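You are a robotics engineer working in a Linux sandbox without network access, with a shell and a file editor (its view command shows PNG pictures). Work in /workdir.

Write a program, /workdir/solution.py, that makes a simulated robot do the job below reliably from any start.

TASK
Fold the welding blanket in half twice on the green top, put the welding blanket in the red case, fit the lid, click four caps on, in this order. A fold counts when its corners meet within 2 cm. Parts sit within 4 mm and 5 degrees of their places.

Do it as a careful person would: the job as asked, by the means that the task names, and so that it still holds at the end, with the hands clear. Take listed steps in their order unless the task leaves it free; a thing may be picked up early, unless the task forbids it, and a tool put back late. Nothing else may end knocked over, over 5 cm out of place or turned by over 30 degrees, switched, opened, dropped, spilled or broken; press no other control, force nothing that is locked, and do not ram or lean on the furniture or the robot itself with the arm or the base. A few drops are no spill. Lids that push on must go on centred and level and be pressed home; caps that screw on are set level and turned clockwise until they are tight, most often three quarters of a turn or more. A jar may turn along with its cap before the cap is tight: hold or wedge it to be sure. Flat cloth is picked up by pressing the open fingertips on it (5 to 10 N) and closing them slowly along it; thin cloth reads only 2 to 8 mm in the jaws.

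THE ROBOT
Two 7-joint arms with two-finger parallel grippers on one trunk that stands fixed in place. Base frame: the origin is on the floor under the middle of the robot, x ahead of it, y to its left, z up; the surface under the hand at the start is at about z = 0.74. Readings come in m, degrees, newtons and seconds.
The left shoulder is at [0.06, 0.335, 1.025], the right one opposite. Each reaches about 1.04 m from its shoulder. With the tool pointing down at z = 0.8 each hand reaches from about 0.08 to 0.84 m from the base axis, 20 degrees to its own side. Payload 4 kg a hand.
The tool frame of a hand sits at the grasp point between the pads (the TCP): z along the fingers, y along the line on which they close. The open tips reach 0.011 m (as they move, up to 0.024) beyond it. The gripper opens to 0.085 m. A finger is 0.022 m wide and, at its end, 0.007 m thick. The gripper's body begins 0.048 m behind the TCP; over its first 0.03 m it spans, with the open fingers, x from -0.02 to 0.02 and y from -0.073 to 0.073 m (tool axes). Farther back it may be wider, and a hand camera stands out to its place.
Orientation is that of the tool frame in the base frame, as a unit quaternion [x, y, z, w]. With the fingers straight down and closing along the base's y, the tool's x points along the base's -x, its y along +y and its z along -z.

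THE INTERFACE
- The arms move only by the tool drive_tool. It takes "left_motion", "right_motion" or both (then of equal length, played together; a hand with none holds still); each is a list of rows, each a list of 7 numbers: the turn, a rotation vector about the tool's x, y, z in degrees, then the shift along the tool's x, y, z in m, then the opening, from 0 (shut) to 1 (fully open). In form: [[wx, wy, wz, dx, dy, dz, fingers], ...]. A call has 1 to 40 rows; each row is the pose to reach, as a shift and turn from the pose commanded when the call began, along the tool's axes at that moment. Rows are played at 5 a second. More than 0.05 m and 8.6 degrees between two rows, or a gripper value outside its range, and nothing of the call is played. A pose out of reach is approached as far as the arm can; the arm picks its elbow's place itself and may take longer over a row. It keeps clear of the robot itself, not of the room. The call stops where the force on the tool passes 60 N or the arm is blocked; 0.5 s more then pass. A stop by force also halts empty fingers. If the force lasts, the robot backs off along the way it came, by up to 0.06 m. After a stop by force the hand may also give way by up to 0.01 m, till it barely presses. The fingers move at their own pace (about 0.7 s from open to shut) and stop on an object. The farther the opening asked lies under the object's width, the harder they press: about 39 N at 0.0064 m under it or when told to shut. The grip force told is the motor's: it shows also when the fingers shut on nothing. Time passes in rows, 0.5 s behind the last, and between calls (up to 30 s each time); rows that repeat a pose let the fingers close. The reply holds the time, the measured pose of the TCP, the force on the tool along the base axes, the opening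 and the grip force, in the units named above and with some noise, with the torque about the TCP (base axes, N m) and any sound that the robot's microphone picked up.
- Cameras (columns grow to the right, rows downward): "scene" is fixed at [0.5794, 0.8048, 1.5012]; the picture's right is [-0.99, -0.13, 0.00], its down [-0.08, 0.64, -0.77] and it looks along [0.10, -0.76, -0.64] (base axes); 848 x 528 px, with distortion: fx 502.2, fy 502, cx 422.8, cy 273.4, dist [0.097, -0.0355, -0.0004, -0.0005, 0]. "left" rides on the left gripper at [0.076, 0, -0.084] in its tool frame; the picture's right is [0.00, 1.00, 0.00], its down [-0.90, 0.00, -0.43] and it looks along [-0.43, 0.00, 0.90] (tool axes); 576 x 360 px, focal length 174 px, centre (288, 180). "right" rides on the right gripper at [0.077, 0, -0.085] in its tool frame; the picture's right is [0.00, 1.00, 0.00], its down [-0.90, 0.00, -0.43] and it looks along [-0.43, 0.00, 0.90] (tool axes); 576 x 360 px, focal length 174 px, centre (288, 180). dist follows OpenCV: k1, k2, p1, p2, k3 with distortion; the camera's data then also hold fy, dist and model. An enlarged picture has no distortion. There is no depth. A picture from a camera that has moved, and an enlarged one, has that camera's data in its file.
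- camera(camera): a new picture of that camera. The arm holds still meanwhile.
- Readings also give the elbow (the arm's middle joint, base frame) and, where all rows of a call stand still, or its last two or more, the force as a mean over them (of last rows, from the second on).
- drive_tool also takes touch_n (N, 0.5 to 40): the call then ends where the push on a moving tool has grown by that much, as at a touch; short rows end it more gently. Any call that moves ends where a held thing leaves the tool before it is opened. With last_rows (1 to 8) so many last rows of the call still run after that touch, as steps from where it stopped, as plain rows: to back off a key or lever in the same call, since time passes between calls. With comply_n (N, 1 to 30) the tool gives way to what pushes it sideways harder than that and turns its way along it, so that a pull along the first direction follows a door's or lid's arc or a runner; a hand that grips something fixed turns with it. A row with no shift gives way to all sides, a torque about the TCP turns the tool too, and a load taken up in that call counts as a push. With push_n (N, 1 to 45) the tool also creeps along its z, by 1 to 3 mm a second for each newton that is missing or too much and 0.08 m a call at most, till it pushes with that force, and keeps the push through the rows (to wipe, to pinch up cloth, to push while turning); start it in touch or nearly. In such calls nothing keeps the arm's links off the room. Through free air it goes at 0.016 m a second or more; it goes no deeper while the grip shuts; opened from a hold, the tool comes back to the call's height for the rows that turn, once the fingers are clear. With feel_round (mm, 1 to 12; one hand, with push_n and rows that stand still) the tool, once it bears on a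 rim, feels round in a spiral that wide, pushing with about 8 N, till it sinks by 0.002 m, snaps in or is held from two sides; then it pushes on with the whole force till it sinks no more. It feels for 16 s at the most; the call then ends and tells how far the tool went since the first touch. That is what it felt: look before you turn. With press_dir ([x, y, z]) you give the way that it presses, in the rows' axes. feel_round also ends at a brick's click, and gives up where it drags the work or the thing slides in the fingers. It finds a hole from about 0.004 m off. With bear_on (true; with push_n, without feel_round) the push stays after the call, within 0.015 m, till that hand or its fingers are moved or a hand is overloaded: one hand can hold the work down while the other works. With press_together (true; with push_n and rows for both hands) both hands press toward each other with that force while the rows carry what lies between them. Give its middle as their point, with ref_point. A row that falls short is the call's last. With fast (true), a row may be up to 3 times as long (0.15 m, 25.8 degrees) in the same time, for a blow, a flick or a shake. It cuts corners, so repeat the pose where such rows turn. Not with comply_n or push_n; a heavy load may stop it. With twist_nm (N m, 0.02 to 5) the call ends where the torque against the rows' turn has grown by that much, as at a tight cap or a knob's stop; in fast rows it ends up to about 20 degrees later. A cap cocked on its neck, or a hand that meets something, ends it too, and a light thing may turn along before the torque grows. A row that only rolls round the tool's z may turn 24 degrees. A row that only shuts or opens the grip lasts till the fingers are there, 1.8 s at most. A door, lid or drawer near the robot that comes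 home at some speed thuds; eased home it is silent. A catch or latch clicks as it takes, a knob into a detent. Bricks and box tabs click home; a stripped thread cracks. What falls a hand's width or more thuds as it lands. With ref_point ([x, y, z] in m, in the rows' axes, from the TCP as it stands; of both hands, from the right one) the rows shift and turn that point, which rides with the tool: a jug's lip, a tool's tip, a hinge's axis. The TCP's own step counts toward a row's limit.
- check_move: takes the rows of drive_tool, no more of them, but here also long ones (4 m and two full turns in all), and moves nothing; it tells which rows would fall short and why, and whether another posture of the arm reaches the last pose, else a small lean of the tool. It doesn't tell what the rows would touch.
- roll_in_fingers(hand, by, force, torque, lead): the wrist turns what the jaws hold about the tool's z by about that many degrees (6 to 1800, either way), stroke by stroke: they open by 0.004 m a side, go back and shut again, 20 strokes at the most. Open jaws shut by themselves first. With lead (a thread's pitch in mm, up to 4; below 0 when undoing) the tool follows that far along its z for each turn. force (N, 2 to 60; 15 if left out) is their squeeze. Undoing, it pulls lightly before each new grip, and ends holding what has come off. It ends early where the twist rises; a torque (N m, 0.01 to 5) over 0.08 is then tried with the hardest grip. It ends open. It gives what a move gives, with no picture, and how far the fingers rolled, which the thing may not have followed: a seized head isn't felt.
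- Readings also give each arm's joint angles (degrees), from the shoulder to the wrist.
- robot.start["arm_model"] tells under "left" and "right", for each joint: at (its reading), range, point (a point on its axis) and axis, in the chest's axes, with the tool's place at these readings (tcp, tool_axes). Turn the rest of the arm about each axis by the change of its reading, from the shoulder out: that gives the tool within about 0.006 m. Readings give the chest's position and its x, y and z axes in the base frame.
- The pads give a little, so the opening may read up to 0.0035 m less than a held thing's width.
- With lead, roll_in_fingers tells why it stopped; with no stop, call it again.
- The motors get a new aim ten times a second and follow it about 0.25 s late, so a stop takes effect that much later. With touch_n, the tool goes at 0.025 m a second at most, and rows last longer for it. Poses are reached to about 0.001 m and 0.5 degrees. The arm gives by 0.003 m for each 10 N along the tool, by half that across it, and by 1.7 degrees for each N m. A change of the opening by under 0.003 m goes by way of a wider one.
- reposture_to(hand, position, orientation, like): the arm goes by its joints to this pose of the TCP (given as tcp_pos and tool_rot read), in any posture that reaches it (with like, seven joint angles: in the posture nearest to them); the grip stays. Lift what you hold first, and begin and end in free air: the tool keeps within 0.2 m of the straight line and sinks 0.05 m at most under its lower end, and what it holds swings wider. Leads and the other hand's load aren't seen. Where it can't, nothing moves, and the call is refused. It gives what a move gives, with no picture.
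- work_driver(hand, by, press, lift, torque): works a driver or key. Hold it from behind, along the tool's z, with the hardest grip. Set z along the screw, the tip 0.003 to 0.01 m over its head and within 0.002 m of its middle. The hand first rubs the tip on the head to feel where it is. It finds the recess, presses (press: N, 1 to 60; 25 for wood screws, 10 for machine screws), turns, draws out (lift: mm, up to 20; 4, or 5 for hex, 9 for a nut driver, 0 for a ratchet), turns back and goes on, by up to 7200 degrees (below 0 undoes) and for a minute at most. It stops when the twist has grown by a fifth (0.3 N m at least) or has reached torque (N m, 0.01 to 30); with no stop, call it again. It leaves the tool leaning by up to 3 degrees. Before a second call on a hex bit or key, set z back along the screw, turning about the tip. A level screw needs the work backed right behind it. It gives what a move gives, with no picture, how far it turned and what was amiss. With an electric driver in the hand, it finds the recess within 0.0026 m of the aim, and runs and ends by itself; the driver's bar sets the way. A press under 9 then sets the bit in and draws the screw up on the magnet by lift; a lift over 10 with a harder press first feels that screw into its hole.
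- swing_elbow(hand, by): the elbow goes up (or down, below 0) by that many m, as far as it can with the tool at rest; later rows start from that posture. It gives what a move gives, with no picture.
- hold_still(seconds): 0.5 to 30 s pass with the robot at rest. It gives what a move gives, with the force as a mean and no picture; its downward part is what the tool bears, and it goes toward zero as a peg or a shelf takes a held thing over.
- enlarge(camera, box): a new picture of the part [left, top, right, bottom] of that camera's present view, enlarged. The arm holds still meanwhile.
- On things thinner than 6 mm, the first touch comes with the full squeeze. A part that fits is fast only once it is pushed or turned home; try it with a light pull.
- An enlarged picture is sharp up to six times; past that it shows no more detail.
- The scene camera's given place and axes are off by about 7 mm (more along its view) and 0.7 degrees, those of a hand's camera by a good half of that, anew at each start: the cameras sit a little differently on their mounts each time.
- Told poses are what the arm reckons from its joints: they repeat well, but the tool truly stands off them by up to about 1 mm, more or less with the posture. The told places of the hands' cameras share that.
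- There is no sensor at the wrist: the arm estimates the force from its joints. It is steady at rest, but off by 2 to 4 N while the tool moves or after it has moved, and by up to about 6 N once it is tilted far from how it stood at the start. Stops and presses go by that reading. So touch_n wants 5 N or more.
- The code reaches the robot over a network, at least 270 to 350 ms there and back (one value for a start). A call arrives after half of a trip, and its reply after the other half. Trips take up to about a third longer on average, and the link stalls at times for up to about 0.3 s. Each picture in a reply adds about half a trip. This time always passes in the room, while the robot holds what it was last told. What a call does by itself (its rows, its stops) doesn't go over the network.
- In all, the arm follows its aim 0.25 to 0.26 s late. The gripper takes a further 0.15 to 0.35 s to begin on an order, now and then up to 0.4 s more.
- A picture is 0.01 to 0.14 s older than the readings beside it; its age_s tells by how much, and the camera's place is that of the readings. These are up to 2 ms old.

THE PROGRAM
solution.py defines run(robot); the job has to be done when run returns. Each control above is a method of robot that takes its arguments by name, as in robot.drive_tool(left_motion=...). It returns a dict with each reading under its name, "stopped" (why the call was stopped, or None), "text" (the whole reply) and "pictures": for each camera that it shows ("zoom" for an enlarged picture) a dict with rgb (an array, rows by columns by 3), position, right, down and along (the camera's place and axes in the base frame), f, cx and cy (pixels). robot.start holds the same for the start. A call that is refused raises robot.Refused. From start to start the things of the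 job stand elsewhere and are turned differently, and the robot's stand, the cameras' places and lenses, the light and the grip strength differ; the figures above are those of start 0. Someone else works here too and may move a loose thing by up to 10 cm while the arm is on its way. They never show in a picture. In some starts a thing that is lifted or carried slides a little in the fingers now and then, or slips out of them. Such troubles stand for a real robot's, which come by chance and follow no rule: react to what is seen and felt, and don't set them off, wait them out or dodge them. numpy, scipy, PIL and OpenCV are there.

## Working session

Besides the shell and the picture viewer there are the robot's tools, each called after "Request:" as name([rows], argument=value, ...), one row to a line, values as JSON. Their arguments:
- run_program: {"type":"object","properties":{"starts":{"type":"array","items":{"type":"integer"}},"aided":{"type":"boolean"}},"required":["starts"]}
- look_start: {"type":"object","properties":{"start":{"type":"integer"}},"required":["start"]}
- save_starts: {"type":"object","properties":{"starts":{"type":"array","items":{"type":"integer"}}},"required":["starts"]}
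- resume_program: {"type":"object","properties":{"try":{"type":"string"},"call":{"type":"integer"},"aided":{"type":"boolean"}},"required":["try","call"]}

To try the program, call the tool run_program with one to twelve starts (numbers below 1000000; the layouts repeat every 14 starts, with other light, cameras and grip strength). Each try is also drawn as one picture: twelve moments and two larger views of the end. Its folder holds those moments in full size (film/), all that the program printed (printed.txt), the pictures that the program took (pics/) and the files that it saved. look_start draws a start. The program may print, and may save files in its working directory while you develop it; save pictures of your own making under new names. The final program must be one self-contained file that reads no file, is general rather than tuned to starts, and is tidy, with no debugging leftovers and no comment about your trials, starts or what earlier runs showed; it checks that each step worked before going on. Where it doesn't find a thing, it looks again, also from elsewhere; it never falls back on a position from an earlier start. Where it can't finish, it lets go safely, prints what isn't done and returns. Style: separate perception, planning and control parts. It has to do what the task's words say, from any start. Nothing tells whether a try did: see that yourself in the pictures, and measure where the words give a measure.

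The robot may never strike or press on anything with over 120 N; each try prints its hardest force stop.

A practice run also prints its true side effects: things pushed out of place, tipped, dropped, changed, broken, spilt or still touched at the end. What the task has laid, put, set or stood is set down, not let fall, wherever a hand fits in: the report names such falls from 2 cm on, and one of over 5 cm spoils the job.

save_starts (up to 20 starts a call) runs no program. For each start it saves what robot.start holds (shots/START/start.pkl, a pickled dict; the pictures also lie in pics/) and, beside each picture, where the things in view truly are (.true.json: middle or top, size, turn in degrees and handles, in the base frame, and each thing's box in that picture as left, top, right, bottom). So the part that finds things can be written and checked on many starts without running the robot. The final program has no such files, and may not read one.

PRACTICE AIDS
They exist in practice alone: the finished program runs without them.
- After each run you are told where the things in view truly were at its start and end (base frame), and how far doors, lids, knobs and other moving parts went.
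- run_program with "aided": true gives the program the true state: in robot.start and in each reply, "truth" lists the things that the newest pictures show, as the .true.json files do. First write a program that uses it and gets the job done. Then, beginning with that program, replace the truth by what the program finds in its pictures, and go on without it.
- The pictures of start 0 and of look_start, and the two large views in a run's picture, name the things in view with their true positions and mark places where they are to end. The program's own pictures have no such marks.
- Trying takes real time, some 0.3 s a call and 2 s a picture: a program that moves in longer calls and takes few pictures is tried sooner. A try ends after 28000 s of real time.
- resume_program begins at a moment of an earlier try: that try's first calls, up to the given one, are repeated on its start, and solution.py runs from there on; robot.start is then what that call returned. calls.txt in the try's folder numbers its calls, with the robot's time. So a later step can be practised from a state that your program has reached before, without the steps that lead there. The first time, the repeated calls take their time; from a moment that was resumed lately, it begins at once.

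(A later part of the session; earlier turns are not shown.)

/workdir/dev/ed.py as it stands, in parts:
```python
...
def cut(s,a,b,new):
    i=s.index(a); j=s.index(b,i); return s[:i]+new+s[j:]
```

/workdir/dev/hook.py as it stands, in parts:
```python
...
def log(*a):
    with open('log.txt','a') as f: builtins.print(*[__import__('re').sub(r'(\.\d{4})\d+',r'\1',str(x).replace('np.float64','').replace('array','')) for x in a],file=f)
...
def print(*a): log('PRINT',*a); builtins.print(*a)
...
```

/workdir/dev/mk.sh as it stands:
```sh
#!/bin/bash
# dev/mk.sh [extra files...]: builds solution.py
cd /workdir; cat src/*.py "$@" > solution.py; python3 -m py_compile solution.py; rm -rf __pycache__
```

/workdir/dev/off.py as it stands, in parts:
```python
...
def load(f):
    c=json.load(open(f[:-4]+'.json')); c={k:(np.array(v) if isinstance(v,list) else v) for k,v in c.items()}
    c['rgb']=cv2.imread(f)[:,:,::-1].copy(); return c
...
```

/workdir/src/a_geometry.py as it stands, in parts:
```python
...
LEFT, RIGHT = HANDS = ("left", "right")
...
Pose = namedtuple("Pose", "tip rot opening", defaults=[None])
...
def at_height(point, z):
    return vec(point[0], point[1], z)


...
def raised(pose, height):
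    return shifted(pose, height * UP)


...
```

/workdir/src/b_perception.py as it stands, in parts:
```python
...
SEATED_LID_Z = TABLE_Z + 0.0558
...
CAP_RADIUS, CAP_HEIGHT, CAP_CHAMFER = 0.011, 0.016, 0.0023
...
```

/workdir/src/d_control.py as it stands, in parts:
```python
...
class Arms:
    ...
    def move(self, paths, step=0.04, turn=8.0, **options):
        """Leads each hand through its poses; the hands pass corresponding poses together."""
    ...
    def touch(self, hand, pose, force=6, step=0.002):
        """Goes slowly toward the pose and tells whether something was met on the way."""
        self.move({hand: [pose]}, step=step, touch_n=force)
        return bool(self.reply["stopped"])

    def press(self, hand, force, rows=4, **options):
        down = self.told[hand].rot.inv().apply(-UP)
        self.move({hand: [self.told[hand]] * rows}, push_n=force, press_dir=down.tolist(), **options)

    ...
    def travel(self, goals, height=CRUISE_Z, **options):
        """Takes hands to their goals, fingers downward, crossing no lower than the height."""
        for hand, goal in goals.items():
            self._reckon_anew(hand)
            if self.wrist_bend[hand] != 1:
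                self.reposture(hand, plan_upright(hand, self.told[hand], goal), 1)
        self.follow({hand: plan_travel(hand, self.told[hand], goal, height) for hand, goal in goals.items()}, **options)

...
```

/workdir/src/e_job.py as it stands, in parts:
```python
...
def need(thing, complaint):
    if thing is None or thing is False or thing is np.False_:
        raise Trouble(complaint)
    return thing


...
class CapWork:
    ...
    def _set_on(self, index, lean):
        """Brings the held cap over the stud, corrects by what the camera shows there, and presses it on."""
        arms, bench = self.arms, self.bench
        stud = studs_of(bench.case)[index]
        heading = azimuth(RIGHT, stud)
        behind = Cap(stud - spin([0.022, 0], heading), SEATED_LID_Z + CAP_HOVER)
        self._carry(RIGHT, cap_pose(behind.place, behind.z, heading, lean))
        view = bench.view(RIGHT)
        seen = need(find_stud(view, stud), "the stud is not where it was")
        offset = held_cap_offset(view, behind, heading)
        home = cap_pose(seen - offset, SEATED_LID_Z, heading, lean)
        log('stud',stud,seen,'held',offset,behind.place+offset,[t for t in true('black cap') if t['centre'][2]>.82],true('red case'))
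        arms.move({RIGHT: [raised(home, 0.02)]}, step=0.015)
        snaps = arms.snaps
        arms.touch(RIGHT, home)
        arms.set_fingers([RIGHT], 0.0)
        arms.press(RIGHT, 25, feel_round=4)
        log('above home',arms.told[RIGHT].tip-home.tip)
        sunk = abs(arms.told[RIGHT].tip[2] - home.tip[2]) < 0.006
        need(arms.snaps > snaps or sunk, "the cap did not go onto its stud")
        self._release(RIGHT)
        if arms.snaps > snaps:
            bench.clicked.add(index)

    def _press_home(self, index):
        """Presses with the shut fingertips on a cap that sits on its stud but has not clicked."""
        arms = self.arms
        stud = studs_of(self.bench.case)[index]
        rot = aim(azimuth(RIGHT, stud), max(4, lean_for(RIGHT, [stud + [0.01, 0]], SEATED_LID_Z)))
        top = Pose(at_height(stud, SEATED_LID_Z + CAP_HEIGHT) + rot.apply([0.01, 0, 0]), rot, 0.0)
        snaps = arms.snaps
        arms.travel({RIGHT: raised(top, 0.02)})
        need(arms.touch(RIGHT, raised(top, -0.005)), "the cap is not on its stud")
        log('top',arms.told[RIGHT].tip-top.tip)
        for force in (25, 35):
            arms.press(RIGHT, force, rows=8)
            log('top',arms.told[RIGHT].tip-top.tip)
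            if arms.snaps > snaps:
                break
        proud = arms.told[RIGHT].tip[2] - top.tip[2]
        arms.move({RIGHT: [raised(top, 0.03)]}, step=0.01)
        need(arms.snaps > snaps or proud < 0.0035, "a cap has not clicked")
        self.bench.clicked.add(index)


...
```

```bash
cd /workdir && cat > /tmp/sn.py <<'E'
import glob,re
tot=0;no=[]
for f in sorted(glob.glob('runs/0[4-6]*_start*/log.txt')):
    L=open(f).read().splitlines()
    for i,l in enumerate(L):
        if '[press<_set_on' in l:
            tot+=1
            if not any('snap' in x for x in L[i-2:i+4]):
                no.append((f,i)); print(f,l[:200]); print('    ',L[i+1][:100])
print(tot,len(no))
E
python3 /tmp/sn.py; grep -n "_press_home\|^top" runs/069_start24/log.txt | cut -c1-250; tail -30 runs/069_start66/printed.txt | cut -c1-250
```

```text
runs/043_start12/log.txt 192 [press<_set_on<fit] t=462.6 r=679 r [ 0.8588 -0.4265  0.8051] F[-0.3, 0.8, 1.4] w0.0216 g25 J[-14, 63, -21, 49, 26, 44, -12] !! ['the right tool went since the first touch: [-0.0013, -0.0002, -0.0
     above home [0.0008 0.0001 0.0022]
runs/043_start24/log.txt 217 [press<_set_on<fit] t=528.5 r=714 r [ 0.5749 -0.4262  0.8022] F[0.4, -0.9, 1.4] w0.0218 g25 J[-15, 33, -6, 116, 29, 6, -27] !! ['the right tool went since the first touch: [0.0006, 0.0001, -0.0103
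     above home [ 0.0027 -0.0003 -0.0007]
runs/050_start33/log.txt 220 [press<_set_on<fit] t=556.2 r=807 r [ 0.8565 -0.3249  0.8017] F[-2.0, 1.0, 3.0] w0.0216 g26 J[-8, 65, -26, 46, 29, 50, -12] !! ['the right tool went since the first touch: [-0.0019, -0.0003, -0.00
     above home [-0.0001 -0.0002 -0.0005]
runs/054_start33/log.txt 141 [press<_set_on<fit] t=780.7 r=356 r [ 0.8561 -0.3248  0.8011] F[-2.6, 0.7, 4.9] w0.0216 g26 J[-7, 68, -27, 39, 30, 57, -11] !! ['the right tool went since the first touch: [-0.0013, 0.0002, -0.007
     above home [ 0.0002  0.     -0.0011]
runs/069_start24/log.txt 212 [press<_set_on<fit] t=552.3 r=612 r [ 0.5736 -0.4259  0.8023] F[0.6, -2.1, 3.3] w0.0218 g24 J[-18, 33, -9, 115, 29, 9, -27] !! ['the right tool went since the first touch: [-0.0017, -0.0013, -0.00
     above home [ 0.0004 -0.0007 -0.0006]
runs/069_start66/log.txt 198 [press<_set_on<fit] t=507.1 r=581 r [ 0.8589 -0.547   0.8018] F[1.0, 0.6, 2.1] w0.0216 g31 J[-20, 70, -21, 34, 23, 55, -8] !! ['the right tool went since the first touch: [-0.0012, 0.0004, -0.0051
     above home [ 0.0008  0.0006 -0.0012]
156 6
478:251 [follow<travel<_press_home] t=638.0 r=680 r [ 0.5868 -0.427   0.8322] F[-0.9, -0.2, -0.8] w0.0 g20 J[-28, 42, -30, 88, 25, 52, -19]
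480:252 [touch<_press_home<fit] t=641.2 r=682 r [ 0.5865 -0.4283  0.8155] F[-0.5, -2.5, 1.8] w0.0 g15 J[-28, 43, -29, 89, 26, 49, -20] !! ["stopped in row 12 (right hand): the force on the tool changed by as much as was asked; the commanded pose now 
481:top [ 0.0004 -0.0011  0.003 ]
482:253 [press<_press_home<fit] t=643.6 r=685 r [ 0.5876 -0.4285  0.8141] F[-5.9, -1.2, 25.2] w0.0 g15 J[-27, 44, -28, 89, 26, 49, -20] !! ['heard: snap']
483:top [ 0.0015 -0.0014  0.0016]
484:254 [_press_home<fit<go] t=645.0 r=687 r [ 0.5854 -0.4261  0.8272] F[-0.1, 0.3, -0.4] w0.0 g20 J[-28, 42, -29, 88, 25, 51, -19]
Trying to click the caps on: the arm was stopped: stopped in row 8 (right hand): the arm was blocked; the commanded pose is now the measured one.
The job is done.
```

```bash
cd /workdir && cat dev/res.sh dev/hook.py dev/ed.py dev/final.py; grep -n "def plan_travel" -A22 src/c_planning.py
```

```text
#!/bin/bash
# dev/res.sh runs/X/stateN.pkl 'extra python' [files]
cd /workdir; (echo "STATE='$(base64 -w0 $1)'"; echo "$2") > /tmp/st.py; dev/mk.sh "${@:3}" dev/hook.py /tmp/st.py


# ---- development hooks
import builtins, time as _time, pickle as _pickle, sys as _sys
np.set_printoptions(precision=4, suppress=True, linewidth=200)
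def log(*a):
    with open('log.txt','a') as f: builtins.print(*[__import__('re').sub(r'(\.\d{4})\d+',r'\1',str(x).replace('np.float64','').replace('array','')) for x in a],file=f)
Plate.__repr__=lambda p:f'P({p.centre} {p.yaw:.1f} z{p.z:.4f} t{p.tilt.as_rotvec(degrees=True)[:2].round(1)})'
Sheet.__repr__=lambda p:f'Sheet({p.size} near {p.near[LEFT]} {p.near[RIGHT]} far {p.far[LEFT]} {p.far[RIGHT]})'
Cap.__repr__=lambda c:f'C({c.place} z{c.z:.3f} '+({-1:'up',1:'DOWN'}.get(int(c.mouth[2])) or f'SIDE{bearing(c.mouth):.0f}')+')'
class _T(dict):
    def __repr__(s): return f"T({s.get('centre')} t{s.get('tilt')})" if 'cap' in s['name'] else f"T({s.get('centre')} {s.get('yaw')} t{s.get('tilt')} {s.get('foot_top_z')})"
_T0=_time.time()
class _Spy:
    def __init__(s,r): s.r=r; s.start=r.start; s.Refused=r.Refused; s.truth=r.start.get('truth'); s.n=0; s.k=0
    def __getattr__(s,name):
        def call(**kw):
            f=_sys._getframe(1); names=[]
            while f:
                if f.f_code.co_name not in('_play','_call','move','call','run','<module>','_run_code','_run_module_code','run_path','_run_module_as_main','<dictcomp>','<listcomp>','attempt','<lambda>','work'): names.append(f.f_code.co_name)
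                f=f.f_back
            who='<'.join(names[:3])
            try: L=getattr(s.r,name)(**kw)
            except s.r.Refused as e: log('REFUSED',who,e); raise
            s.n+=1
            if L.get('truth'): s.truth=L['truth']
            if name in('camera','enlarge'): log(f"{s.n} [{who}] {name} {kw['camera']}"); return L
            extra=[l for l in L['text'].splitlines() if not l.startswith(('left_','right_','chest','time','left joints','right joints'))]
            hs=[h for h in HANDS if h+'_motion' in kw or kw.get('hand')==h]
            def st(h):
                tip=np.array(L[h+'_tcp_pos'])+Rotation.from_quat(L[h+'_tool_rot']).apply([0,0,.023])
                return f"{h[0]} {tip} F{L[h+'_ft_force']} w{L[h+'_gripper_width']} g{L[h+'_grasp_force']:.0f} J{[int(j) for j in L[h+'_joint angles']]}"
            log(f"{s.n} [{who}] t={L['time']} r={_time.time()-_T0:.0f}",' | '.join(map(st,hs)),*(['!!',extra] if extra else []))
            return L
        return call
def true(name):
    t=SPY.truth; t=t['things'] if isinstance(t,dict) else t
    return [_T(x) for x in t or [] if x['name']==name]
def logc(tag):
    t=true('welding blanket')
    if not t: return
    t=t[0]; C=np.array(t['own_corners'])
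    log('CLOTH',tag,t['own_corners'],'top',t['top_z'],'open',t['lies_open'],[int(1000*np.linalg.norm(C[i]-C[j])) for i,j in((0,3),(1,2),(0,1),(2,3),(0,2),(1,3))])
def print(*a): log('PRINT',*a); builtins.print(*a)
_steps=steps_of
def steps_of(bench):
    def wrapped(k,name,step):
        def go():
            log('STEP',k,name,'after call',SPY.n)
            _pickle.dump({a:(('P',*v) if isinstance(v,Plate) else v) for a,v in bench.__dict__.items() if a!='arms'}|{'passed_over':[],'caps':[tuple(c) for c in bench.caps],'_bend':bench.arms.wrist_bend,'_k':k},open(f'state{SPY.n}.pkl','wb'))
            step()
        return go
    out=[(name,wrapped(k,name,step),min(n,globals().get('MAXTRY',9))) for k,(name,step,n) in enumerate(_steps(bench))]
    if 'STATE' in globals():
        import base64
        st=_pickle.loads(base64.b64decode(STATE)); k=st.pop('_k'); bench.arms.wrist_bend=st.pop('_bend')
        bench.__dict__.update({a:(Plate(*v[1:]) if isinstance(v,tuple) and v and isinstance(v[0],str) else v) for a,v in st.items()})
        bench.caps=[Cap(*c) if isinstance(c,tuple) else Cap(c) for c in bench.caps]
        out=[o for i,o in enumerate(out) if i>=k and i in globals().get('ONLY',range(99))]
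    elif 'ONLY' in globals(): out=[out[i] for i in ONLY]
    return out
_run=run
def run(robot):
    global SPY
    SPY=_Spy(robot); _run(SPY)
def sub(s,a,b):
    assert s.count(a)==1,(s.count(a),a); return s.replace(a,b)
def cut(s,a,b,new):
    i=s.index(a); j=s.index(b,i); return s[:i]+new+s[j:]
# builds the final solution.py: the sources without their debug lines
import re,glob,ast,collections
s=''.join(open(f).read() for f in sorted(glob.glob('/workdir/src/*.py')))
s=re.sub(r'^\s*logc?\(.*\n','',s,flags=re.M); s=re.sub(r'; logc?\(.*','',s)
open('/workdir/solution.py','w').write(s)
t=ast.parse(s)
names=collections.Counter(re.findall(r'[A-Za-z_]\w*',s))
for n in ast.walk(t):
    k=n.name if isinstance(n,(ast.FunctionDef,ast.ClassDef)) else n.id if isinstance(n,ast.Name) and isinstance(n.ctx,ast.Store) else n.attr if isinstance(n,ast.Attribute) and isinstance(n.ctx,ast.Store) else None
    if k and names[k]==1 and k!='run': print('unused',k)
for f in ast.walk(t):
    if isinstance(f,ast.FunctionDef):
        st={n.id for n in ast.walk(f) if isinstance(n,ast.Name) and isinstance(n.ctx,ast.Store)}|{a.arg for a in f.args.args}
        ld={n.id for n in ast.walk(f) if isinstance(n,ast.Name) and isinstance(n.ctx,ast.Load)}
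        for k in st-ld-{'_','self'}: print('unused local',f.name,k)
print('leftovers',re.findall(r'.*\b(?:logc?|true|truth)\(.*',s.replace('np.log(','')))
print(len(s.splitlines()),'lines; long:',[(i+1,len(l)) for i,l in enumerate(s.splitlines()) if len(l)>120])
56:def plan_travel(hand, start, goal, height):
57-    """Up to the height, across and down again."""
58-    first, last = (at_height(pose.tip, max(pose.tip[2], height)) for pose in (start, goal))
59-    (lean0, heading0), (lean1, heading1) = lean_and_heading(hand, start), lean_and_heading(hand, goal)
60-    swing = np.hypot(heading1 - heading0, np.degrees(length(lean1 - lean0)))
61-    parts = np.linspace(0, 1, 2 + int(max(length(last - first) / 0.038, swing / 7.5)))
62-    return [within_reach(hand, Pose(first + part * (last - first), rot, goal.opening if part else None))
63-            for part, rot in zip(parts, turning(hand, start, goal, parts))] + [goal]
64-
65-
66-def plan_upright(hand, start, goal):
67-    """A place in free air, on the hand's own side, at which it can take the goal's orientation."""
68-    y = SIDE[hand] * max(SIDE[hand] * start.tip[1] + 0.03, SIDE[hand] * goal.tip[1])
69-    return within_reach(hand, Pose(vec(0.58, y, max(goal.tip[2], TABLE_Z + 0.2)), goal.rot))
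70-
71-
72-def plan_look(hand, target, distance, heading=None, lean=20):
73-    """A pose from which the hand's camera has the target in the free part of its view."""
74-    outward = azimuth(hand, target)
75-    for extra in range(0, 50, 2):
76-        rot = tilt(outward, lean + extra) * aim(outward if heading is None else heading)
77-        camera = target - distance * rot.apply([-0.25, 0, 0.97])
78-        pose = Pose(camera + rot.apply([-0.076, 0, 0.107]), rot, 0.0)
```

```bash
cd /workdir && cat > /tmp/e.py <<'E'
import sys; sys.path.insert(0,'dev')
from ed import *
s=open('src/e_job.py').read()
s=cut(s,"        top = Pose(at_height(stud, SEATED_LID_Z + CAP_HEIGHT) + rot.apply([0.01, 0, 0]), rot, 0.0)","        need(arms.snaps > snaps or proud",
'''        snaps = arms.snaps
        for offset, force in ((0.009, 25), (0.007, 28), (0.011, 28)):
            top = Pose(at_height(stud, SEATED_LID_Z + CAP_HEIGHT) + rot.apply([offset, 0, 0]), rot, 0.0)
            arms.travel({RIGHT: raised(top, 0.02)})
            need(arms.touch(RIGHT, raised(top, -0.005)), "the cap is not on its stud")
            log('top',arms.told[RIGHT].tip-top.tip)
            arms.press(RIGHT, force, rows=8)
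            log('top',arms.told[RIGHT].tip-top.tip)
            proud = arms.told[RIGHT].tip[2] - top.tip[2]
            arms.move({RIGHT: [raised(top, 0.03)]}, step=0.01)
            if arms.snaps > snaps:
                break
''')
open('src/e_job.py','w').write(s)
E
python3 /tmp/e.py; dev/res.sh runs/069_start66/state256.pkl ''; python3 -c "
import pickle,sys
print(pickle.load(open('runs/069_start66/state256.pkl','rb'))['clicked'])"
```

```text
{1, 2, 3}
```

Request:
resume_program(try="069_start66", call=251, aided=true)

```text
start 66: the program ran to its end; ended at 669 s after 20 calls; force stops 0; side effects: none; picture: runs/070_start66/film.png
truly, at the start (base frame, m): welding blanket middle [0.722, -0.131, 0.741], its own corners [[0.513, 0.069, 0.741], [0.527, -0.332, 0.741], [0.924, -0.324, 0.741], [0.91, 0.076, 0.741]], 100% lying open; green top top [0.87, -0.1, 0.74], turned -90.0 degrees; blanket case top [0.715, -0.485, 0.744], turned -90.0 degrees; case lid middle [0.783, 0.316, 0.758], turned 90.0 degrees; black cap middle [0.542, 0.365, 0.748], turned -179.0 degrees; black cap middle [0.55, 0.167, 0.748], turned -93.0 degrees; black cap middle [0.558, 0.43, 0.748], turned 33.0 degrees; black cap middle [0.642, 0.144, 0.748], turned -12.0 degrees; red case middle [0.715, -0.485, 0.773], turned -90.0 degrees
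truly, at the end (base frame, m): welding blanket middle [0.715, -0.488, 0.749], its own corners [[0.623, -0.577, 0.75], [0.622, -0.576, 0.745], [0.623, -0.58, 0.747], [0.62, -0.573, 0.749]], 25% lying open; green top top [0.87, -0.1, 0.74], turned -90.0 degrees; blanket case top [0.715, -0.485, 0.744], turned -90.0 degrees; case lid middle [0.716, -0.486, 0.81], turned -90.0 degrees; black cap middle [0.575, -0.425, 0.804], turned 116.0 degrees; black cap middle [0.855, -0.545, 0.804], turned -151.0 degrees; black cap middle [0.575, -0.545, 0.804], turned -63.0 degrees; black cap middle [0.855, -0.425, 0.804], turned -54.0 degrees; red case middle [0.715, -0.485, 0.773], turned -90.0 degrees
The job is done.
```

```bash
cd /workdir && grep -n "_press_home\|^top" runs/070_start66/log.txt | cut -c1-200; grep -n "STRIP_ALLOWANCE" src/*.py; python3 dev/final.py; cp solution.py /tmp/sol_071.py
```

```text
41:15 [follow<travel<_press_home] t=656.8 r=777 r [ 0.8658 -0.5497  0.8384] F[-0.3, -0.7, 1.0] w0.0 g26 J[-20, 69, -24, 30, 25, 59, -7]
43:16 [follow<travel<_press_home] t=657.8 r=778 r [ 0.8636 -0.5489  0.8331] F[-0.3, -0.7, -0.8] w0.0 g26 J[-21, 69, -24, 31, 25, 58, -7]
44:17 [touch<_press_home<fit] t=661.2 r=781 r [ 0.8645 -0.549   0.8186] F[0.0, -0.4, 0.6] w0.0 g22 J[-21, 69, -26, 32, 28, 56, -8] !! ["stopped in row 13 (right hand): the force on the tool changed by
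45:top [-0.0001  0.0006  0.0032]
46:18 [press<_press_home<fit] t=663.6 r=785 r [ 0.8654 -0.5492  0.8176] F[-10.5, 2.7, 24.9] w0.0 g22 J[-21, 69, -25, 34, 28, 54, -9]
47:top [0.0007 0.0004 0.0021]
48:19 [_press_home<fit<go] t=665.1 r=789 r [ 0.8638 -0.5488  0.8197] F[0.3, -0.7, -0.4] w0.0 g25 J[-20, 70, -25, 29, 27, 59, -7] !! ['heard: snap']
src/c_planning.py:20:STRIP_ALLOWANCE = {LEFT: (0.003, 0.003), RIGHT: (0.013, 0.003)}
src/e_job.py:163:        self._double(2, STRIP_CONTACTS, STRIP_ALLOWANCE)
leftovers []
1878 lines; long: []
```

```bash
cd /workdir && sed -i 's/arms.move({RIGHT: \[raised(top, 0.03)\]}, step=0.01)/arms.move({RIGHT: [raised(top, 0.04)]}, step=0.01)/' src/e_job.py && python3 dev/final.py; cp solution.py /tmp/sol_071.py
```

```text
leftovers []
1878 lines; long: []
```

Request:
run_program(starts=[76,77,78,79,80,81,82,83,84,85,86,87], aided=false)

```text
start 76: the program ran to its end; ended at 687 s after 285 calls; force stops 0; side effects: none; picture: runs/071_start76/film.png
truly, at the start (base frame, m): welding blanket middle [0.774, -0.01, 0.741], its own corners [[0.575, 0.201, 0.741], [0.569, -0.201, 0.741], [0.966, -0.214, 0.741], [0.973, 0.187, 0.741]], 100% lying open; green top top [0.87, 0.0, 0.74], turned -90.0 degrees; blanket case top [0.715, -0.385, 0.744], turned -90.0 degrees; case lid middle [0.767, 0.382, 0.758], turned 8.0 degrees; black cap middle [0.561, 0.417, 0.748], turned 135.0 degrees; black cap middle [0.552, 0.225, 0.748], turned -50.0 degrees; black cap middle [0.58, 0.365, 0.748], turned 39.0 degrees; black cap middle [0.543, 0.318, 0.748], turned -54.0 degrees; red case middle [0.715, -0.385, 0.773], turned -90.0 degrees
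truly, at the end (base frame, m): green top top [0.87, 0.0, 0.74], turned -90.0 degrees; blanket case top [0.715, -0.385, 0.744], turned -90.0 degrees; case lid middle [0.716, -0.386, 0.81], turned -90.0 degrees; black cap middle [0.575, -0.445, 0.804], turned 61.0 degrees; black cap middle [0.855, -0.325, 0.804], turned -102.0 degrees; black cap middle [0.575, -0.325, 0.804], turned -19.0 degrees; black cap middle [0.855, -0.445, 0.804], turned -113.0 degrees; red case middle [0.715, -0.385, 0.773], turned -90.0 degrees
Trying to fit the lid: the load slipped from the fingers.
Trying to fit the lid: the load slipped from the fingers.
Trying to fit the lid: the load slipped from the fingers.
The job is done.

start 77: the program ran to its end; ended at 652 s after 266 calls; force stops 0; side effects: none; picture: runs/071_start77/film.png
truly, at the start (base frame, m): welding blanket middle [0.776, 0.008, 0.741], its own corners [[0.571, 0.213, 0.741], [0.576, -0.189, 0.741], [0.974, -0.19, 0.741], [0.969, 0.211, 0.744]], 100% lying open; green top top [0.87, 0.0, 0.74], turned -90.0 degrees; blanket case top [0.715, -0.385, 0.744], turned -90.0 degrees; case lid middle [0.778, 0.442, 0.758], turned 169.0 degrees; black cap middle [0.568, 0.316, 0.748], turned -48.0 degrees; black cap middle [0.572, 0.364, 0.748], turned 37.0 degrees; black cap middle [0.613, 0.228, 0.748], turned -64.0 degrees; black cap middle [0.558, 0.452, 0.748], turned -134.0 degrees; red case middle [0.715, -0.385, 0.773], turned -90.0 degrees
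truly, at the end (base frame, m): green top top [0.87, 0.0, 0.74], turned -90.0 degrees; blanket case top [0.715, -0.385, 0.744], turned -90.0 degrees; case lid middle [0.716, -0.385, 0.81], turned -90.0 degrees; black cap middle [0.855, -0.445, 0.804], turned -112.0 degrees; black cap middle [0.575, -0.325, 0.804], turned -23.0 degrees; black cap middle [0.855, -0.325, 0.804], turned -105.0 degrees; black cap middle [0.575, -0.445, 0.804], turned 142.0 degrees; red case middle [0.715, -0.385, 0.773], turned -90.0 degrees
The job is done.

start 78: the program ran to its end; ended at 686 s after 294 calls; force stops 0; side effects: none; picture: runs/071_start78/film.png
truly, at the start (base frame, m): welding blanket middle [0.738, -0.114, 0.741], its own corners [[0.53, 0.087, 0.741], [0.542, -0.314, 0.741], [0.939, -0.309, 0.741], [0.927, 0.093, 0.741]], 100% lying open; green top top [0.87, -0.1, 0.74], turned -90.0 degrees; blanket case top [0.715, -0.485, 0.744], turned -90.0 degrees; case lid middle [0.765, 0.308, 0.758], turned -170.0 degrees; black cap middle [0.56, 0.137, 0.748], turned -68.0 degrees; black cap middle [0.554, 0.212, 0.748], turned 72.0 degrees; black cap middle [0.578, 0.337, 0.748], turned -155.0 degrees; black cap middle [0.541, 0.418, 0.748], turned -119.0 degrees; red case middle [0.715, -0.485, 0.773], turned -90.0 degrees
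truly, at the end (base frame, m): green top top [0.87, -0.1, 0.74], turned -90.0 degrees; blanket case top [0.715, -0.485, 0.744], turned -90.0 degrees; case lid middle [0.717, -0.486, 0.81], turned -90.0 degrees; black cap middle [0.855, -0.425, 0.804], turned -118.0 degrees; black cap middle [0.855, -0.545, 0.804], turned -1.0 degrees; black cap middle [0.575, -0.425, 0.804], turned 130.0 degrees; black cap middle [0.575, -0.545, 0.804], turned 160.0 degrees; red case middle [0.715, -0.485, 0.773], turned -90.0 degrees
Trying to click the caps on: the load slipped from the fingers.
Trying to click the caps on: the load slipped from the fingers.
The job is done.

start 79: the program ran to its end; ended at 751 s after 303 calls; force stops 0; side effects: none; picture: runs/071_start79/film.png
truly, at the start (base frame, m): welding blanket middle [0.76, 0.05, 0.741], its own corners [[0.55, 0.25, 0.741], [0.563, -0.151, 0.741], [0.961, -0.144, 0.741], [0.948, 0.257, 0.741]], 100% lying open; green top top [0.87, 0.05, 0.74], turned -90.0 degrees; blanket case top [0.715, -0.335, 0.744], turned -90.0 degrees; case lid middle [0.777, 0.445, 0.758], turned -91.0 degrees; black cap middle [0.696, 0.638, 0.748], turned -48.0 degrees; black cap middle [0.588, 0.351, 0.748], turned 152.0 degrees; black cap middle [0.525, 0.15, 0.748], turned 139.0 degrees; black cap middle [0.567, 0.479, 0.748], turned 111.0 degrees
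truly, at the end (base frame, m): green top top [0.87, 0.05, 0.74], turned -90.0 degrees; blanket case top [0.715, -0.335, 0.744], turned -90.0 degrees; case lid middle [0.717, -0.335, 0.81], turned -90.0 degrees; black cap middle [0.575, -0.275, 0.804], turned -128.0 degrees; black cap middle [0.855, -0.395, 0.804], turned 87.0 degrees; black cap middle [0.855, -0.275, 0.804], turned 108.0 degrees; black cap middle [0.575, -0.395, 0.804], turned 31.0 degrees; red case middle [0.715, -0.335, 0.773], turned -90.0 degrees
The job is done.

start 80: the program ran to its end; ended at 662 s after 266 calls; force stops 0; side effects: none; picture: runs/071_start80/film.png
truly, at the start (base frame, m): welding blanket middle [0.722, -0.131, 0.741], its own corners [[0.513, 0.069, 0.741], [0.527, -0.332, 0.741], [0.924, -0.324, 0.741], [0.91, 0.076, 0.741]], 100% lying open; green top top [0.87, -0.1, 0.74], turned -90.0 degrees; blanket case top [0.715, -0.485, 0.744], turned -90.0 degrees; case lid middle [0.783, 0.316, 0.758], turned 90.0 degrees; black cap middle [0.542, 0.365, 0.748], turned -179.0 degrees; black cap middle [0.55, 0.167, 0.748], turned -93.0 degrees; black cap middle [0.558, 0.43, 0.748], turned 33.0 degrees; black cap middle [0.642, 0.144, 0.748], turned -12.0 degrees; red case middle [0.715, -0.485, 0.773], turned -90.0 degrees
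truly, at the end (base frame, m): blanket case top [0.715, -0.485, 0.744], turned -90.0 degrees; case lid middle [0.716, -0.486, 0.81], turned -90.0 degrees; black cap middle [0.575, -0.425, 0.804], turned 120.0 degrees; black cap middle [0.855, -0.545, 0.804], turned -154.0 degrees; black cap middle [0.575, -0.545, 0.804], turned -61.0 degrees; black cap middle [0.855, -0.425, 0.804], turned -58.0 degrees; red case middle [0.715, -0.485, 0.773], turned -90.0 degrees
The job is done.

start 81: the program ran to its end; ended at 707 s after 281 calls; force stops 0; side effects: none; picture: runs/071_start81/film.png
truly, at the start (base frame, m): welding blanket middle [0.737, -0.022, 0.741], its own corners [[0.531, 0.181, 0.741], [0.539, -0.22, 0.741], [0.936, -0.219, 0.741], [0.929, 0.183, 0.741]], 100% lying open; green top top [0.87, 0.0, 0.74], turned -90.0 degrees; blanket case top [0.715, -0.385, 0.744], turned -90.0 degrees; case lid middle [0.736, 0.461, 0.758], turned -1.0 degrees; black cap middle [0.765, 0.249, 0.748], turned -90.0 degrees; black cap middle [0.575, 0.284, 0.748], turned -173.0 degrees; black cap middle [0.572, 0.336, 0.748], turned 79.0 degrees; black cap middle [0.567, 0.424, 0.748], turned 35.0 degrees; red case middle [0.715, -0.385, 0.773], turned -90.0 degrees
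truly, at the end (base frame, m): green top top [0.87, 0.0, 0.74], turned -90.0 degrees; blanket case top [0.714, -0.385, 0.744], turned -90.0 degrees; case lid middle [0.714, -0.384, 0.81], turned -90.0 degrees; black cap middle [0.854, -0.445, 0.804], turned -149.0 degrees; black cap middle [0.854, -0.325, 0.804], turned 136.0 degrees; black cap middle [0.574, -0.445, 0.804], turned 8.0 degrees; black cap middle [0.574, -0.325, 0.804], turned -33.0 degrees; red case middle [0.714, -0.385, 0.773], turned -90.0 degrees
The job is done.

start 82: the program ran to its end; ended at 822 s after 335 calls; force stops 0; side effects: none; picture: runs/071_start82/film.png
truly, at the start (base frame, m): welding blanket middle [0.767, -0.128, 0.741], its own corners [[0.558, 0.073, 0.741], [0.571, -0.329, 0.741], [0.969, -0.322, 0.741], [0.956, 0.079, 0.741]], 100% lying open; green top top [0.87, -0.1, 0.74], turned -90.0 degrees; blanket case top [0.715, -0.485, 0.744], turned -90.0 degrees; case lid middle [0.774, 0.3, 0.758], turned -90.0 degrees; black cap middle [0.547, 0.131, 0.748], turned -64.0 degrees; black cap middle [0.671, 0.117, 0.748], turned 170.0 degrees; black cap middle [0.567, 0.279, 0.748], turned -137.0 degrees; black cap middle [0.585, 0.427, 0.748], turned 105.0 degrees; red case middle [0.715, -0.485, 0.773], turned -90.0 degrees
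truly, at the end (base frame, m): green top top [0.87, -0.1, 0.74], turned -90.0 degrees; blanket case top [0.715, -0.485, 0.744], turned -90.0 degrees; case lid middle [0.716, -0.486, 0.81], turned -90.0 degrees; black cap middle [0.855, -0.425, 0.804], turned -111.0 degrees; black cap middle [0.855, -0.545, 0.804], turned 120.0 degrees; black cap middle [0.575, -0.425, 0.804], turned 157.0 degrees; black cap middle [0.575, -0.545, 0.804], turned 18.0 degrees; red case middle [0.715, -0.485, 0.773], turned -90.0 degrees
Trying to make room for folding: the load slipped from the fingers.
Trying to make room for folding: the cap slipped from the fingers.
Trying to fit the lid: the load slipped from the fingers.
Trying to click the caps on: the load slipped from the fingers.
The job is done.

start 83: the program ran to its end; ended at 654 s after 266 calls; force stops 0; side effects: none; picture: runs/071_start83/film.png
truly, at the start (base frame, m): welding blanket middle [0.742, -0.121, 0.741], its own corners [[0.523, 0.068, 0.741], [0.557, -0.332, 0.741], [0.954, -0.304, 0.741], [0.919, 0.095, 0.741]], 100% lying open; green top top [0.87, -0.1, 0.74], turned -90.0 degrees; blanket case top [0.715, -0.485, 0.744], turned -90.0 degrees; case lid middle [0.72, 0.346, 0.758], turned 8.0 degrees; black cap middle [0.623, 0.122, 0.748], turned -41.0 degrees; black cap middle [0.535, 0.306, 0.748], turned 129.0 degrees; black cap middle [0.528, 0.441, 0.748], turned -36.0 degrees; black cap middle [0.702, 0.142, 0.748], turned -118.0 degrees
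truly, at the end (base frame, m): green top top [0.87, -0.1, 0.74], turned -90.0 degrees; blanket case top [0.715, -0.485, 0.744], turned -90.0 degrees; case lid middle [0.716, -0.486, 0.81], turned -90.0 degrees; black cap middle [0.855, -0.545, 0.804], turned -95.0 degrees; black cap middle [0.575, -0.425, 0.804], turned 66.0 degrees; black cap middle [0.575, -0.545, 0.804], turned -128.0 degrees; black cap middle [0.855, -0.425, 0.804], turned -163.0 degrees; red case middle [0.715, -0.485, 0.773], turned -90.0 degrees
The job is done.

start 84: the program ran to its end; ended at 755 s after 330 calls; force stops 0; side effects: none; picture: runs/071_start84/film.png
truly, at the start (base frame, m): welding blanket middle [0.734, -0.071, 0.741], its own corners [[0.535, 0.14, 0.741], [0.529, -0.262, 0.741], [0.926, -0.275, 0.741], [0.933, 0.126, 0.741]], 100% lying open; green top top [0.87, -0.05, 0.74], turned -90.0 degrees; blanket case top [0.715, -0.435, 0.744], turned -90.0 degrees; case lid middle [0.758, 0.323, 0.758], turned 92.0 degrees; black cap middle [0.551, 0.202, 0.748], turned -95.0 degrees; black cap middle [0.547, 0.325, 0.748], turned 1.0 degrees; black cap middle [0.554, 0.252, 0.748], turned -32.0 degrees; black cap middle [0.568, 0.399, 0.748], turned 9.0 degrees
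truly, at the end (base frame, m): green top top [0.87, -0.05, 0.74], turned -90.0 degrees; blanket case top [0.715, -0.435, 0.744], turned -90.0 degrees; case lid middle [0.715, -0.435, 0.81], turned -90.0 degrees; black cap middle [0.855, -0.375, 0.804], turned -146.0 degrees; black cap middle [0.575, -0.375, 0.804], turned -64.0 degrees; black cap middle [0.855, -0.495, 0.804], turned -87.0 degrees; black cap middle [0.575, -0.495, 0.804], turned -63.0 degrees; red case middle [0.715, -0.435, 0.773], turned -90.0 degrees
Trying to fit the lid: the load slipped from the fingers.
Trying to click the caps on: the load slipped from the fingers.
Trying to click the caps on: the load slipped from the fingers.
Trying to click the caps on: the load slipped from the fingers.
The job is done.

start 85: the program ran to its end; ended at 727 s after 300 calls; force stops 0; side effects: none; picture: runs/071_start85/film.png
truly, at the start (base frame, m): welding blanket middle [0.775, 0.091, 0.741], its own corners [[0.578, 0.303, 0.741], [0.569, -0.099, 0.741], [0.966, -0.114, 0.741], [0.975, 0.287, 0.741]], 100% lying open; green top top [0.87, 0.1, 0.74], turned -90.0 degrees; blanket case top [0.715, -0.285, 0.744], turned -90.0 degrees; case lid middle [0.76, 0.515, 0.758], turned 0.0 degrees; black cap middle [0.538, 0.43, 0.748], turned -79.0 degrees; black cap middle [0.583, 0.421, 0.748], turned 61.0 degrees; black cap middle [0.583, 0.555, 0.748], turned -127.0 degrees; black cap middle [0.547, 0.373, 0.748], turned 109.0 degrees; red case middle [0.715, -0.285, 0.773], turned -90.0 degrees
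truly, at the end (base frame, m): green top top [0.87, 0.1, 0.74], turned -90.0 degrees; blanket case top [0.715, -0.285, 0.744], turned -90.0 degrees; case lid middle [0.716, -0.286, 0.81], turned -90.0 degrees; black cap middle [0.575, -0.345, 0.804], turned -147.0 degrees; black cap middle [0.855, -0.225, 0.804], turned -5.0 degrees; black cap middle [0.575, -0.225, 0.804], turned -179.0 degrees; black cap middle [0.855, -0.345, 0.804], turned 44.0 degrees
Trying to click the caps on: the load slipped from the fingers.
The job is done.

start 86: the program ran to its end; ended at 632 s after 264 calls; force stops 0; side effects: none; picture: runs/071_start86/film.png
truly, at the start (base frame, m): welding blanket middle [0.723, -0.067, 0.741], its own corners [[0.513, 0.132, 0.741], [0.529, -0.269, 0.741], [0.926, -0.259, 0.741], [0.91, 0.141, 0.741]], 100% lying open; green top top [0.87, -0.05, 0.74], turned -90.0 degrees; blanket case top [0.715, -0.435, 0.744], turned -90.0 degrees; case lid middle [0.76, 0.354, 0.758], turned -6.0 degrees; black cap middle [0.563, 0.335, 0.748], turned 173.0 degrees; black cap middle [0.553, 0.262, 0.748], turned 1.0 degrees; black cap middle [0.534, 0.177, 0.748], turned -104.0 degrees; black cap middle [0.559, 0.464, 0.748], turned -56.0 degrees
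truly, at the end (base frame, m): blanket case top [0.715, -0.435, 0.744], turned -90.0 degrees; case lid middle [0.716, -0.436, 0.81], turned -90.0 degrees; black cap middle [0.575, -0.495, 0.804], turned 104.0 degrees; black cap middle [0.855, -0.375, 0.804], turned -51.0 degrees; black cap middle [0.855, -0.495, 0.804], turned -167.0 degrees; black cap middle [0.575, -0.375, 0.804], turned -109.0 degrees; red case middle [0.715, -0.435, 0.773], turned -90.0 degrees
The job is done.

start 87: the program ran to its end; ended at 660 s after 266 calls; force stops 0; side effects: none; picture: runs/071_start87/film.png
truly, at the start (base frame, m): welding blanket middle [0.76, 0.0, 0.741], its own corners [[0.55, 0.2, 0.741], [0.563, -0.201, 0.741], [0.961, -0.194, 0.741], [0.948, 0.207, 0.741]], 100% lying open; green top top [0.87, 0.0, 0.74], turned -90.0 degrees; blanket case top [0.715, -0.385, 0.744], turned -90.0 degrees; case lid middle [0.761, 0.382, 0.758], turned -86.0 degrees; black cap middle [0.566, 0.231, 0.748], turned 158.0 degrees; black cap middle [0.544, 0.284, 0.748], turned 124.0 degrees; black cap middle [0.531, 0.501, 0.748], turned 142.0 degrees; black cap middle [0.568, 0.396, 0.748], turned -152.0 degrees; red case middle [0.715, -0.385, 0.773], turned -90.0 degrees
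truly, at the end (base frame, m): green top top [0.87, 0.0, 0.74], turned -90.0 degrees; blanket case top [0.715, -0.385, 0.744], turned -90.0 degrees; case lid middle [0.716, -0.385, 0.81], turned -90.0 degrees; black cap middle [0.855, -0.445, 0.804], turned 98.0 degrees; black cap middle [0.855, -0.325, 0.804], turned 76.0 degrees; black cap middle [0.575, -0.325, 0.804], turned 65.0 degrees; black cap middle [0.575, -0.445, 0.804], turned 128.0 degrees; red case middle [0.715, -0.385, 0.773], turned -90.0 degrees
The job is done.
```

```bash
cd /workdir && cat dev/o.py; head -30 runs/071_start76/calls.txt | cut -c1-150; ls runs/071_start76/pics | head -70 | tr '\n' ' '
```

```text
log=logc=lambda *a:None
import glob,json,pickle,time,os
for f in sorted(glob.glob('/workdir/src/*.py')): exec(compile(open(f).read(),f,'exec'))
np.set_printoptions(precision=4, suppress=True, linewidth=200)
_G={}
def gains_for(f):
    d=os.path.dirname(f); run=d.split('/')[-2]; h=f[:-4].split('_')[-1]
    if h not in HANDS:
        fs=sorted(glob.glob(d+'/*.png'),key=lambda f:int(os.path.basename(f).split('_')[0])); h=fs[fs.index(f)-1][:-4].split('_')[-1]
    n=run.split('start')[-1]
    if (n,h) not in _G:
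        r=pickle.load(open('/tmp/runs.pkl','rb')).get(int(n) if n.isdigit() else -1,run)
        _G[n,h]=colour_gains(loadv([g for _,g in upics(r) if h in g][0],gains=np.ones(3)))
    return _G[n,h]
def loadv(f,gap=0,mount=np.zeros(9),gains=None):
    mount=np.r_[mount,np.zeros(9-len(mount))]; gains=gains_for(f) if gains is None else gains
    c=json.load(open(f[:-4]+'.json')); c['rgb']=cv2.imread(f)[:,:,::-1].copy()
    A=np.array([c[a] for a in('right','down','along')]).T
    s=np.sin(np.radians(25.5)); k=np.cos(np.radians(25.5))
    R=Rotation.from_matrix(A@np.array([[0,1,0],[-k,0,-s],[-s,0,k]]))
    return View(c,Pose(np.array(c['position'])+R.apply([-.076,0,.107]),R),gap,mount,gains)
def ortho(v,x0,x1,y0,y1,z,s=.001):
    X,Y=np.meshgrid(np.arange(x1,x0,-s),np.arange(y1,y0,-s),indexing='ij')
    u=v.pixels(np.stack([X,Y,X*0+z],-1)).astype(np.float32)
    return cv2.remap(v.rgb,u[...,0],u[...,1],cv2.INTER_CUBIC).clip(0,255).astype(np.uint8)[:,:,::-1].copy()
def mont(ims,cols,out='/tmp/m.png'):
    ims=list(ims)
    while len(ims)%cols: ims.append(ims[0]*0)
    cv2.imwrite(out,np.vstack([np.hstack(ims[i:i+cols]) for i in range(0,len(ims),cols)]))
def masks(v):
    im=v.rgb[:,:,::-1]*.6
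    im[v.green]+=[0,70,0]; im[v.red]+=[90,0,90]; im[v.orange]+=[0,90,90]; im[~v.clear]+=[80,0,0]
    return im.clip(0,255).astype(np.uint8)
Plate.__repr__=lambda p:f'P({p.centre} {p.yaw:.1f} z{p.z:.4f} t{p.tilt.as_rotvec(degrees=True)[:2].round(1)})'
def state(run):
    fs=sorted(glob.glob(f'/workdir/runs/{run}/state*.pkl'),key=lambda f:int(f.split('state')[-1][:-4])); st=pickle.load(open(fs[-1],'rb'))
    return {a:(Plate(*v[1:]) if isinstance(v,tuple) and v and isinstance(v[0],str) else v) for a,v in st.items()}
def pic(run,n,gap=0):
    f=glob.glob(f'/workdir/runs/{run}/pics/{n:03d}_*.png')[0]; h=f[:-4].split('_')[-1]
    return loadv(f,gap,state(run)['mounts'].get(h,state(run)['mounts']['right']))
def shots(run):
    """(log line index, who, file) of each picture"""
    L=open(f'/workdir/runs/{run}/log.txt').read().splitlines()
    fs=sorted((f for f in glob.glob(f'/workdir/runs/{run}/pics/*.png') if not os.path.basename(f).startswith('000')),key=lambda f:int(os.path.basename(f).split('_')[0]))
    ix=[i for i,l in enumerate(L) if '] camera ' in l or '] enlarge ' in l]
    return L,[(i,L[i].split()[1],f) for i,f in zip(ix,fs)]
def upics(run):
    """call number and file of each picture of a try without hooks"""
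    ns=[int(l.split()[0]) for l in open(f'/workdir/runs/{run}/calls.txt') if l.split()[3] in('camera','enlarge')]
    fs=sorted((f for f in glob.glob(f'/workdir/runs/{run}/pics/*.png') if not os.path.basename(f).startswith('000')),key=lambda f:int(os.path.basename(f).split('_')[0]))
    return list(zip(ns,fs))
def ucal(run):
    c=f'/tmp/cal_{run}.pkl'
    if not os.path.exists(c):
        P=[f for n,f in upics(run)][2:12]; V={h:[loadv(f) for f in P if h in f] for h in HANDS}
        m,_=calibrate(V); pickle.dump((m,find_table_edge(V[LEFT]+V[RIGHT])),open(c,'wb'))
    return pickle.load(open(c,'rb'))
1 3.9 s reposture_to
2 7.8 s reposture_to
3 9.9 s drive_tool
4 10.3 s camera
5 10.8 s camera
6 12.5 s drive_tool
7 12.8 s camera
8 13.3 s camera
9 15.8 s drive_tool
10 16.2 s camera
11 16.7 s camera
12 20.9 s drive_tool
13 21.2 s camera
14 21.7 s camera
15 25.4 s drive_tool
16 25.7 s camera
17 26.2 s camera
18 28.6 s drive_tool
19 28.9 s camera
20 29.4 s camera
21 33.8 s drive_tool
22 37.0 s drive_tool
23 37.4 s camera
24 40.6 s drive_tool
25 43.6 s drive_tool
26 43.9 s camera
27 46.3 s drive_tool
28 46.6 s camera
29 51.2 s drive_tool
30 51.6 s camera
000_left.json 000_left.png 000_right.json 000_right.png 000_scene.json 000_scene.png 005_left.json 005_left.png 006_right.json 006_right.png 008_left.json 008_left.png 010_right.json 010_right.png 012_left.json 012_left.png 013_right.json 013_right.png 016_left.json 016_left.png 017_right.json 017_right.png 019_left.json 019_left.png 020_right.json 020_right.png 023_left.json 023_left.png 024_right.json 024_right.png 028_right.json 028_right.png 032_left.json 032_left.png 035_left.json 035_left.png 037_left.json 037_left.png 039_right.json 039_right.png 047_left.json 047_left.png 048_right.json 048_right.png 053_left.json 053_left.png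 054_right.json 054_right.png 064_left.json 064_left.png 065_right.json 065_right.png 079_left.json 079_left.png 080_right.json 080_right.png 082_left.json 082_left.png 083_right.json 083_right.png 091_left.json 091_left.png 092_right.json 092_right.png 096_left.json 096_left.png 097_right.json 097_right.png 106_left.json 106_left.png 
```

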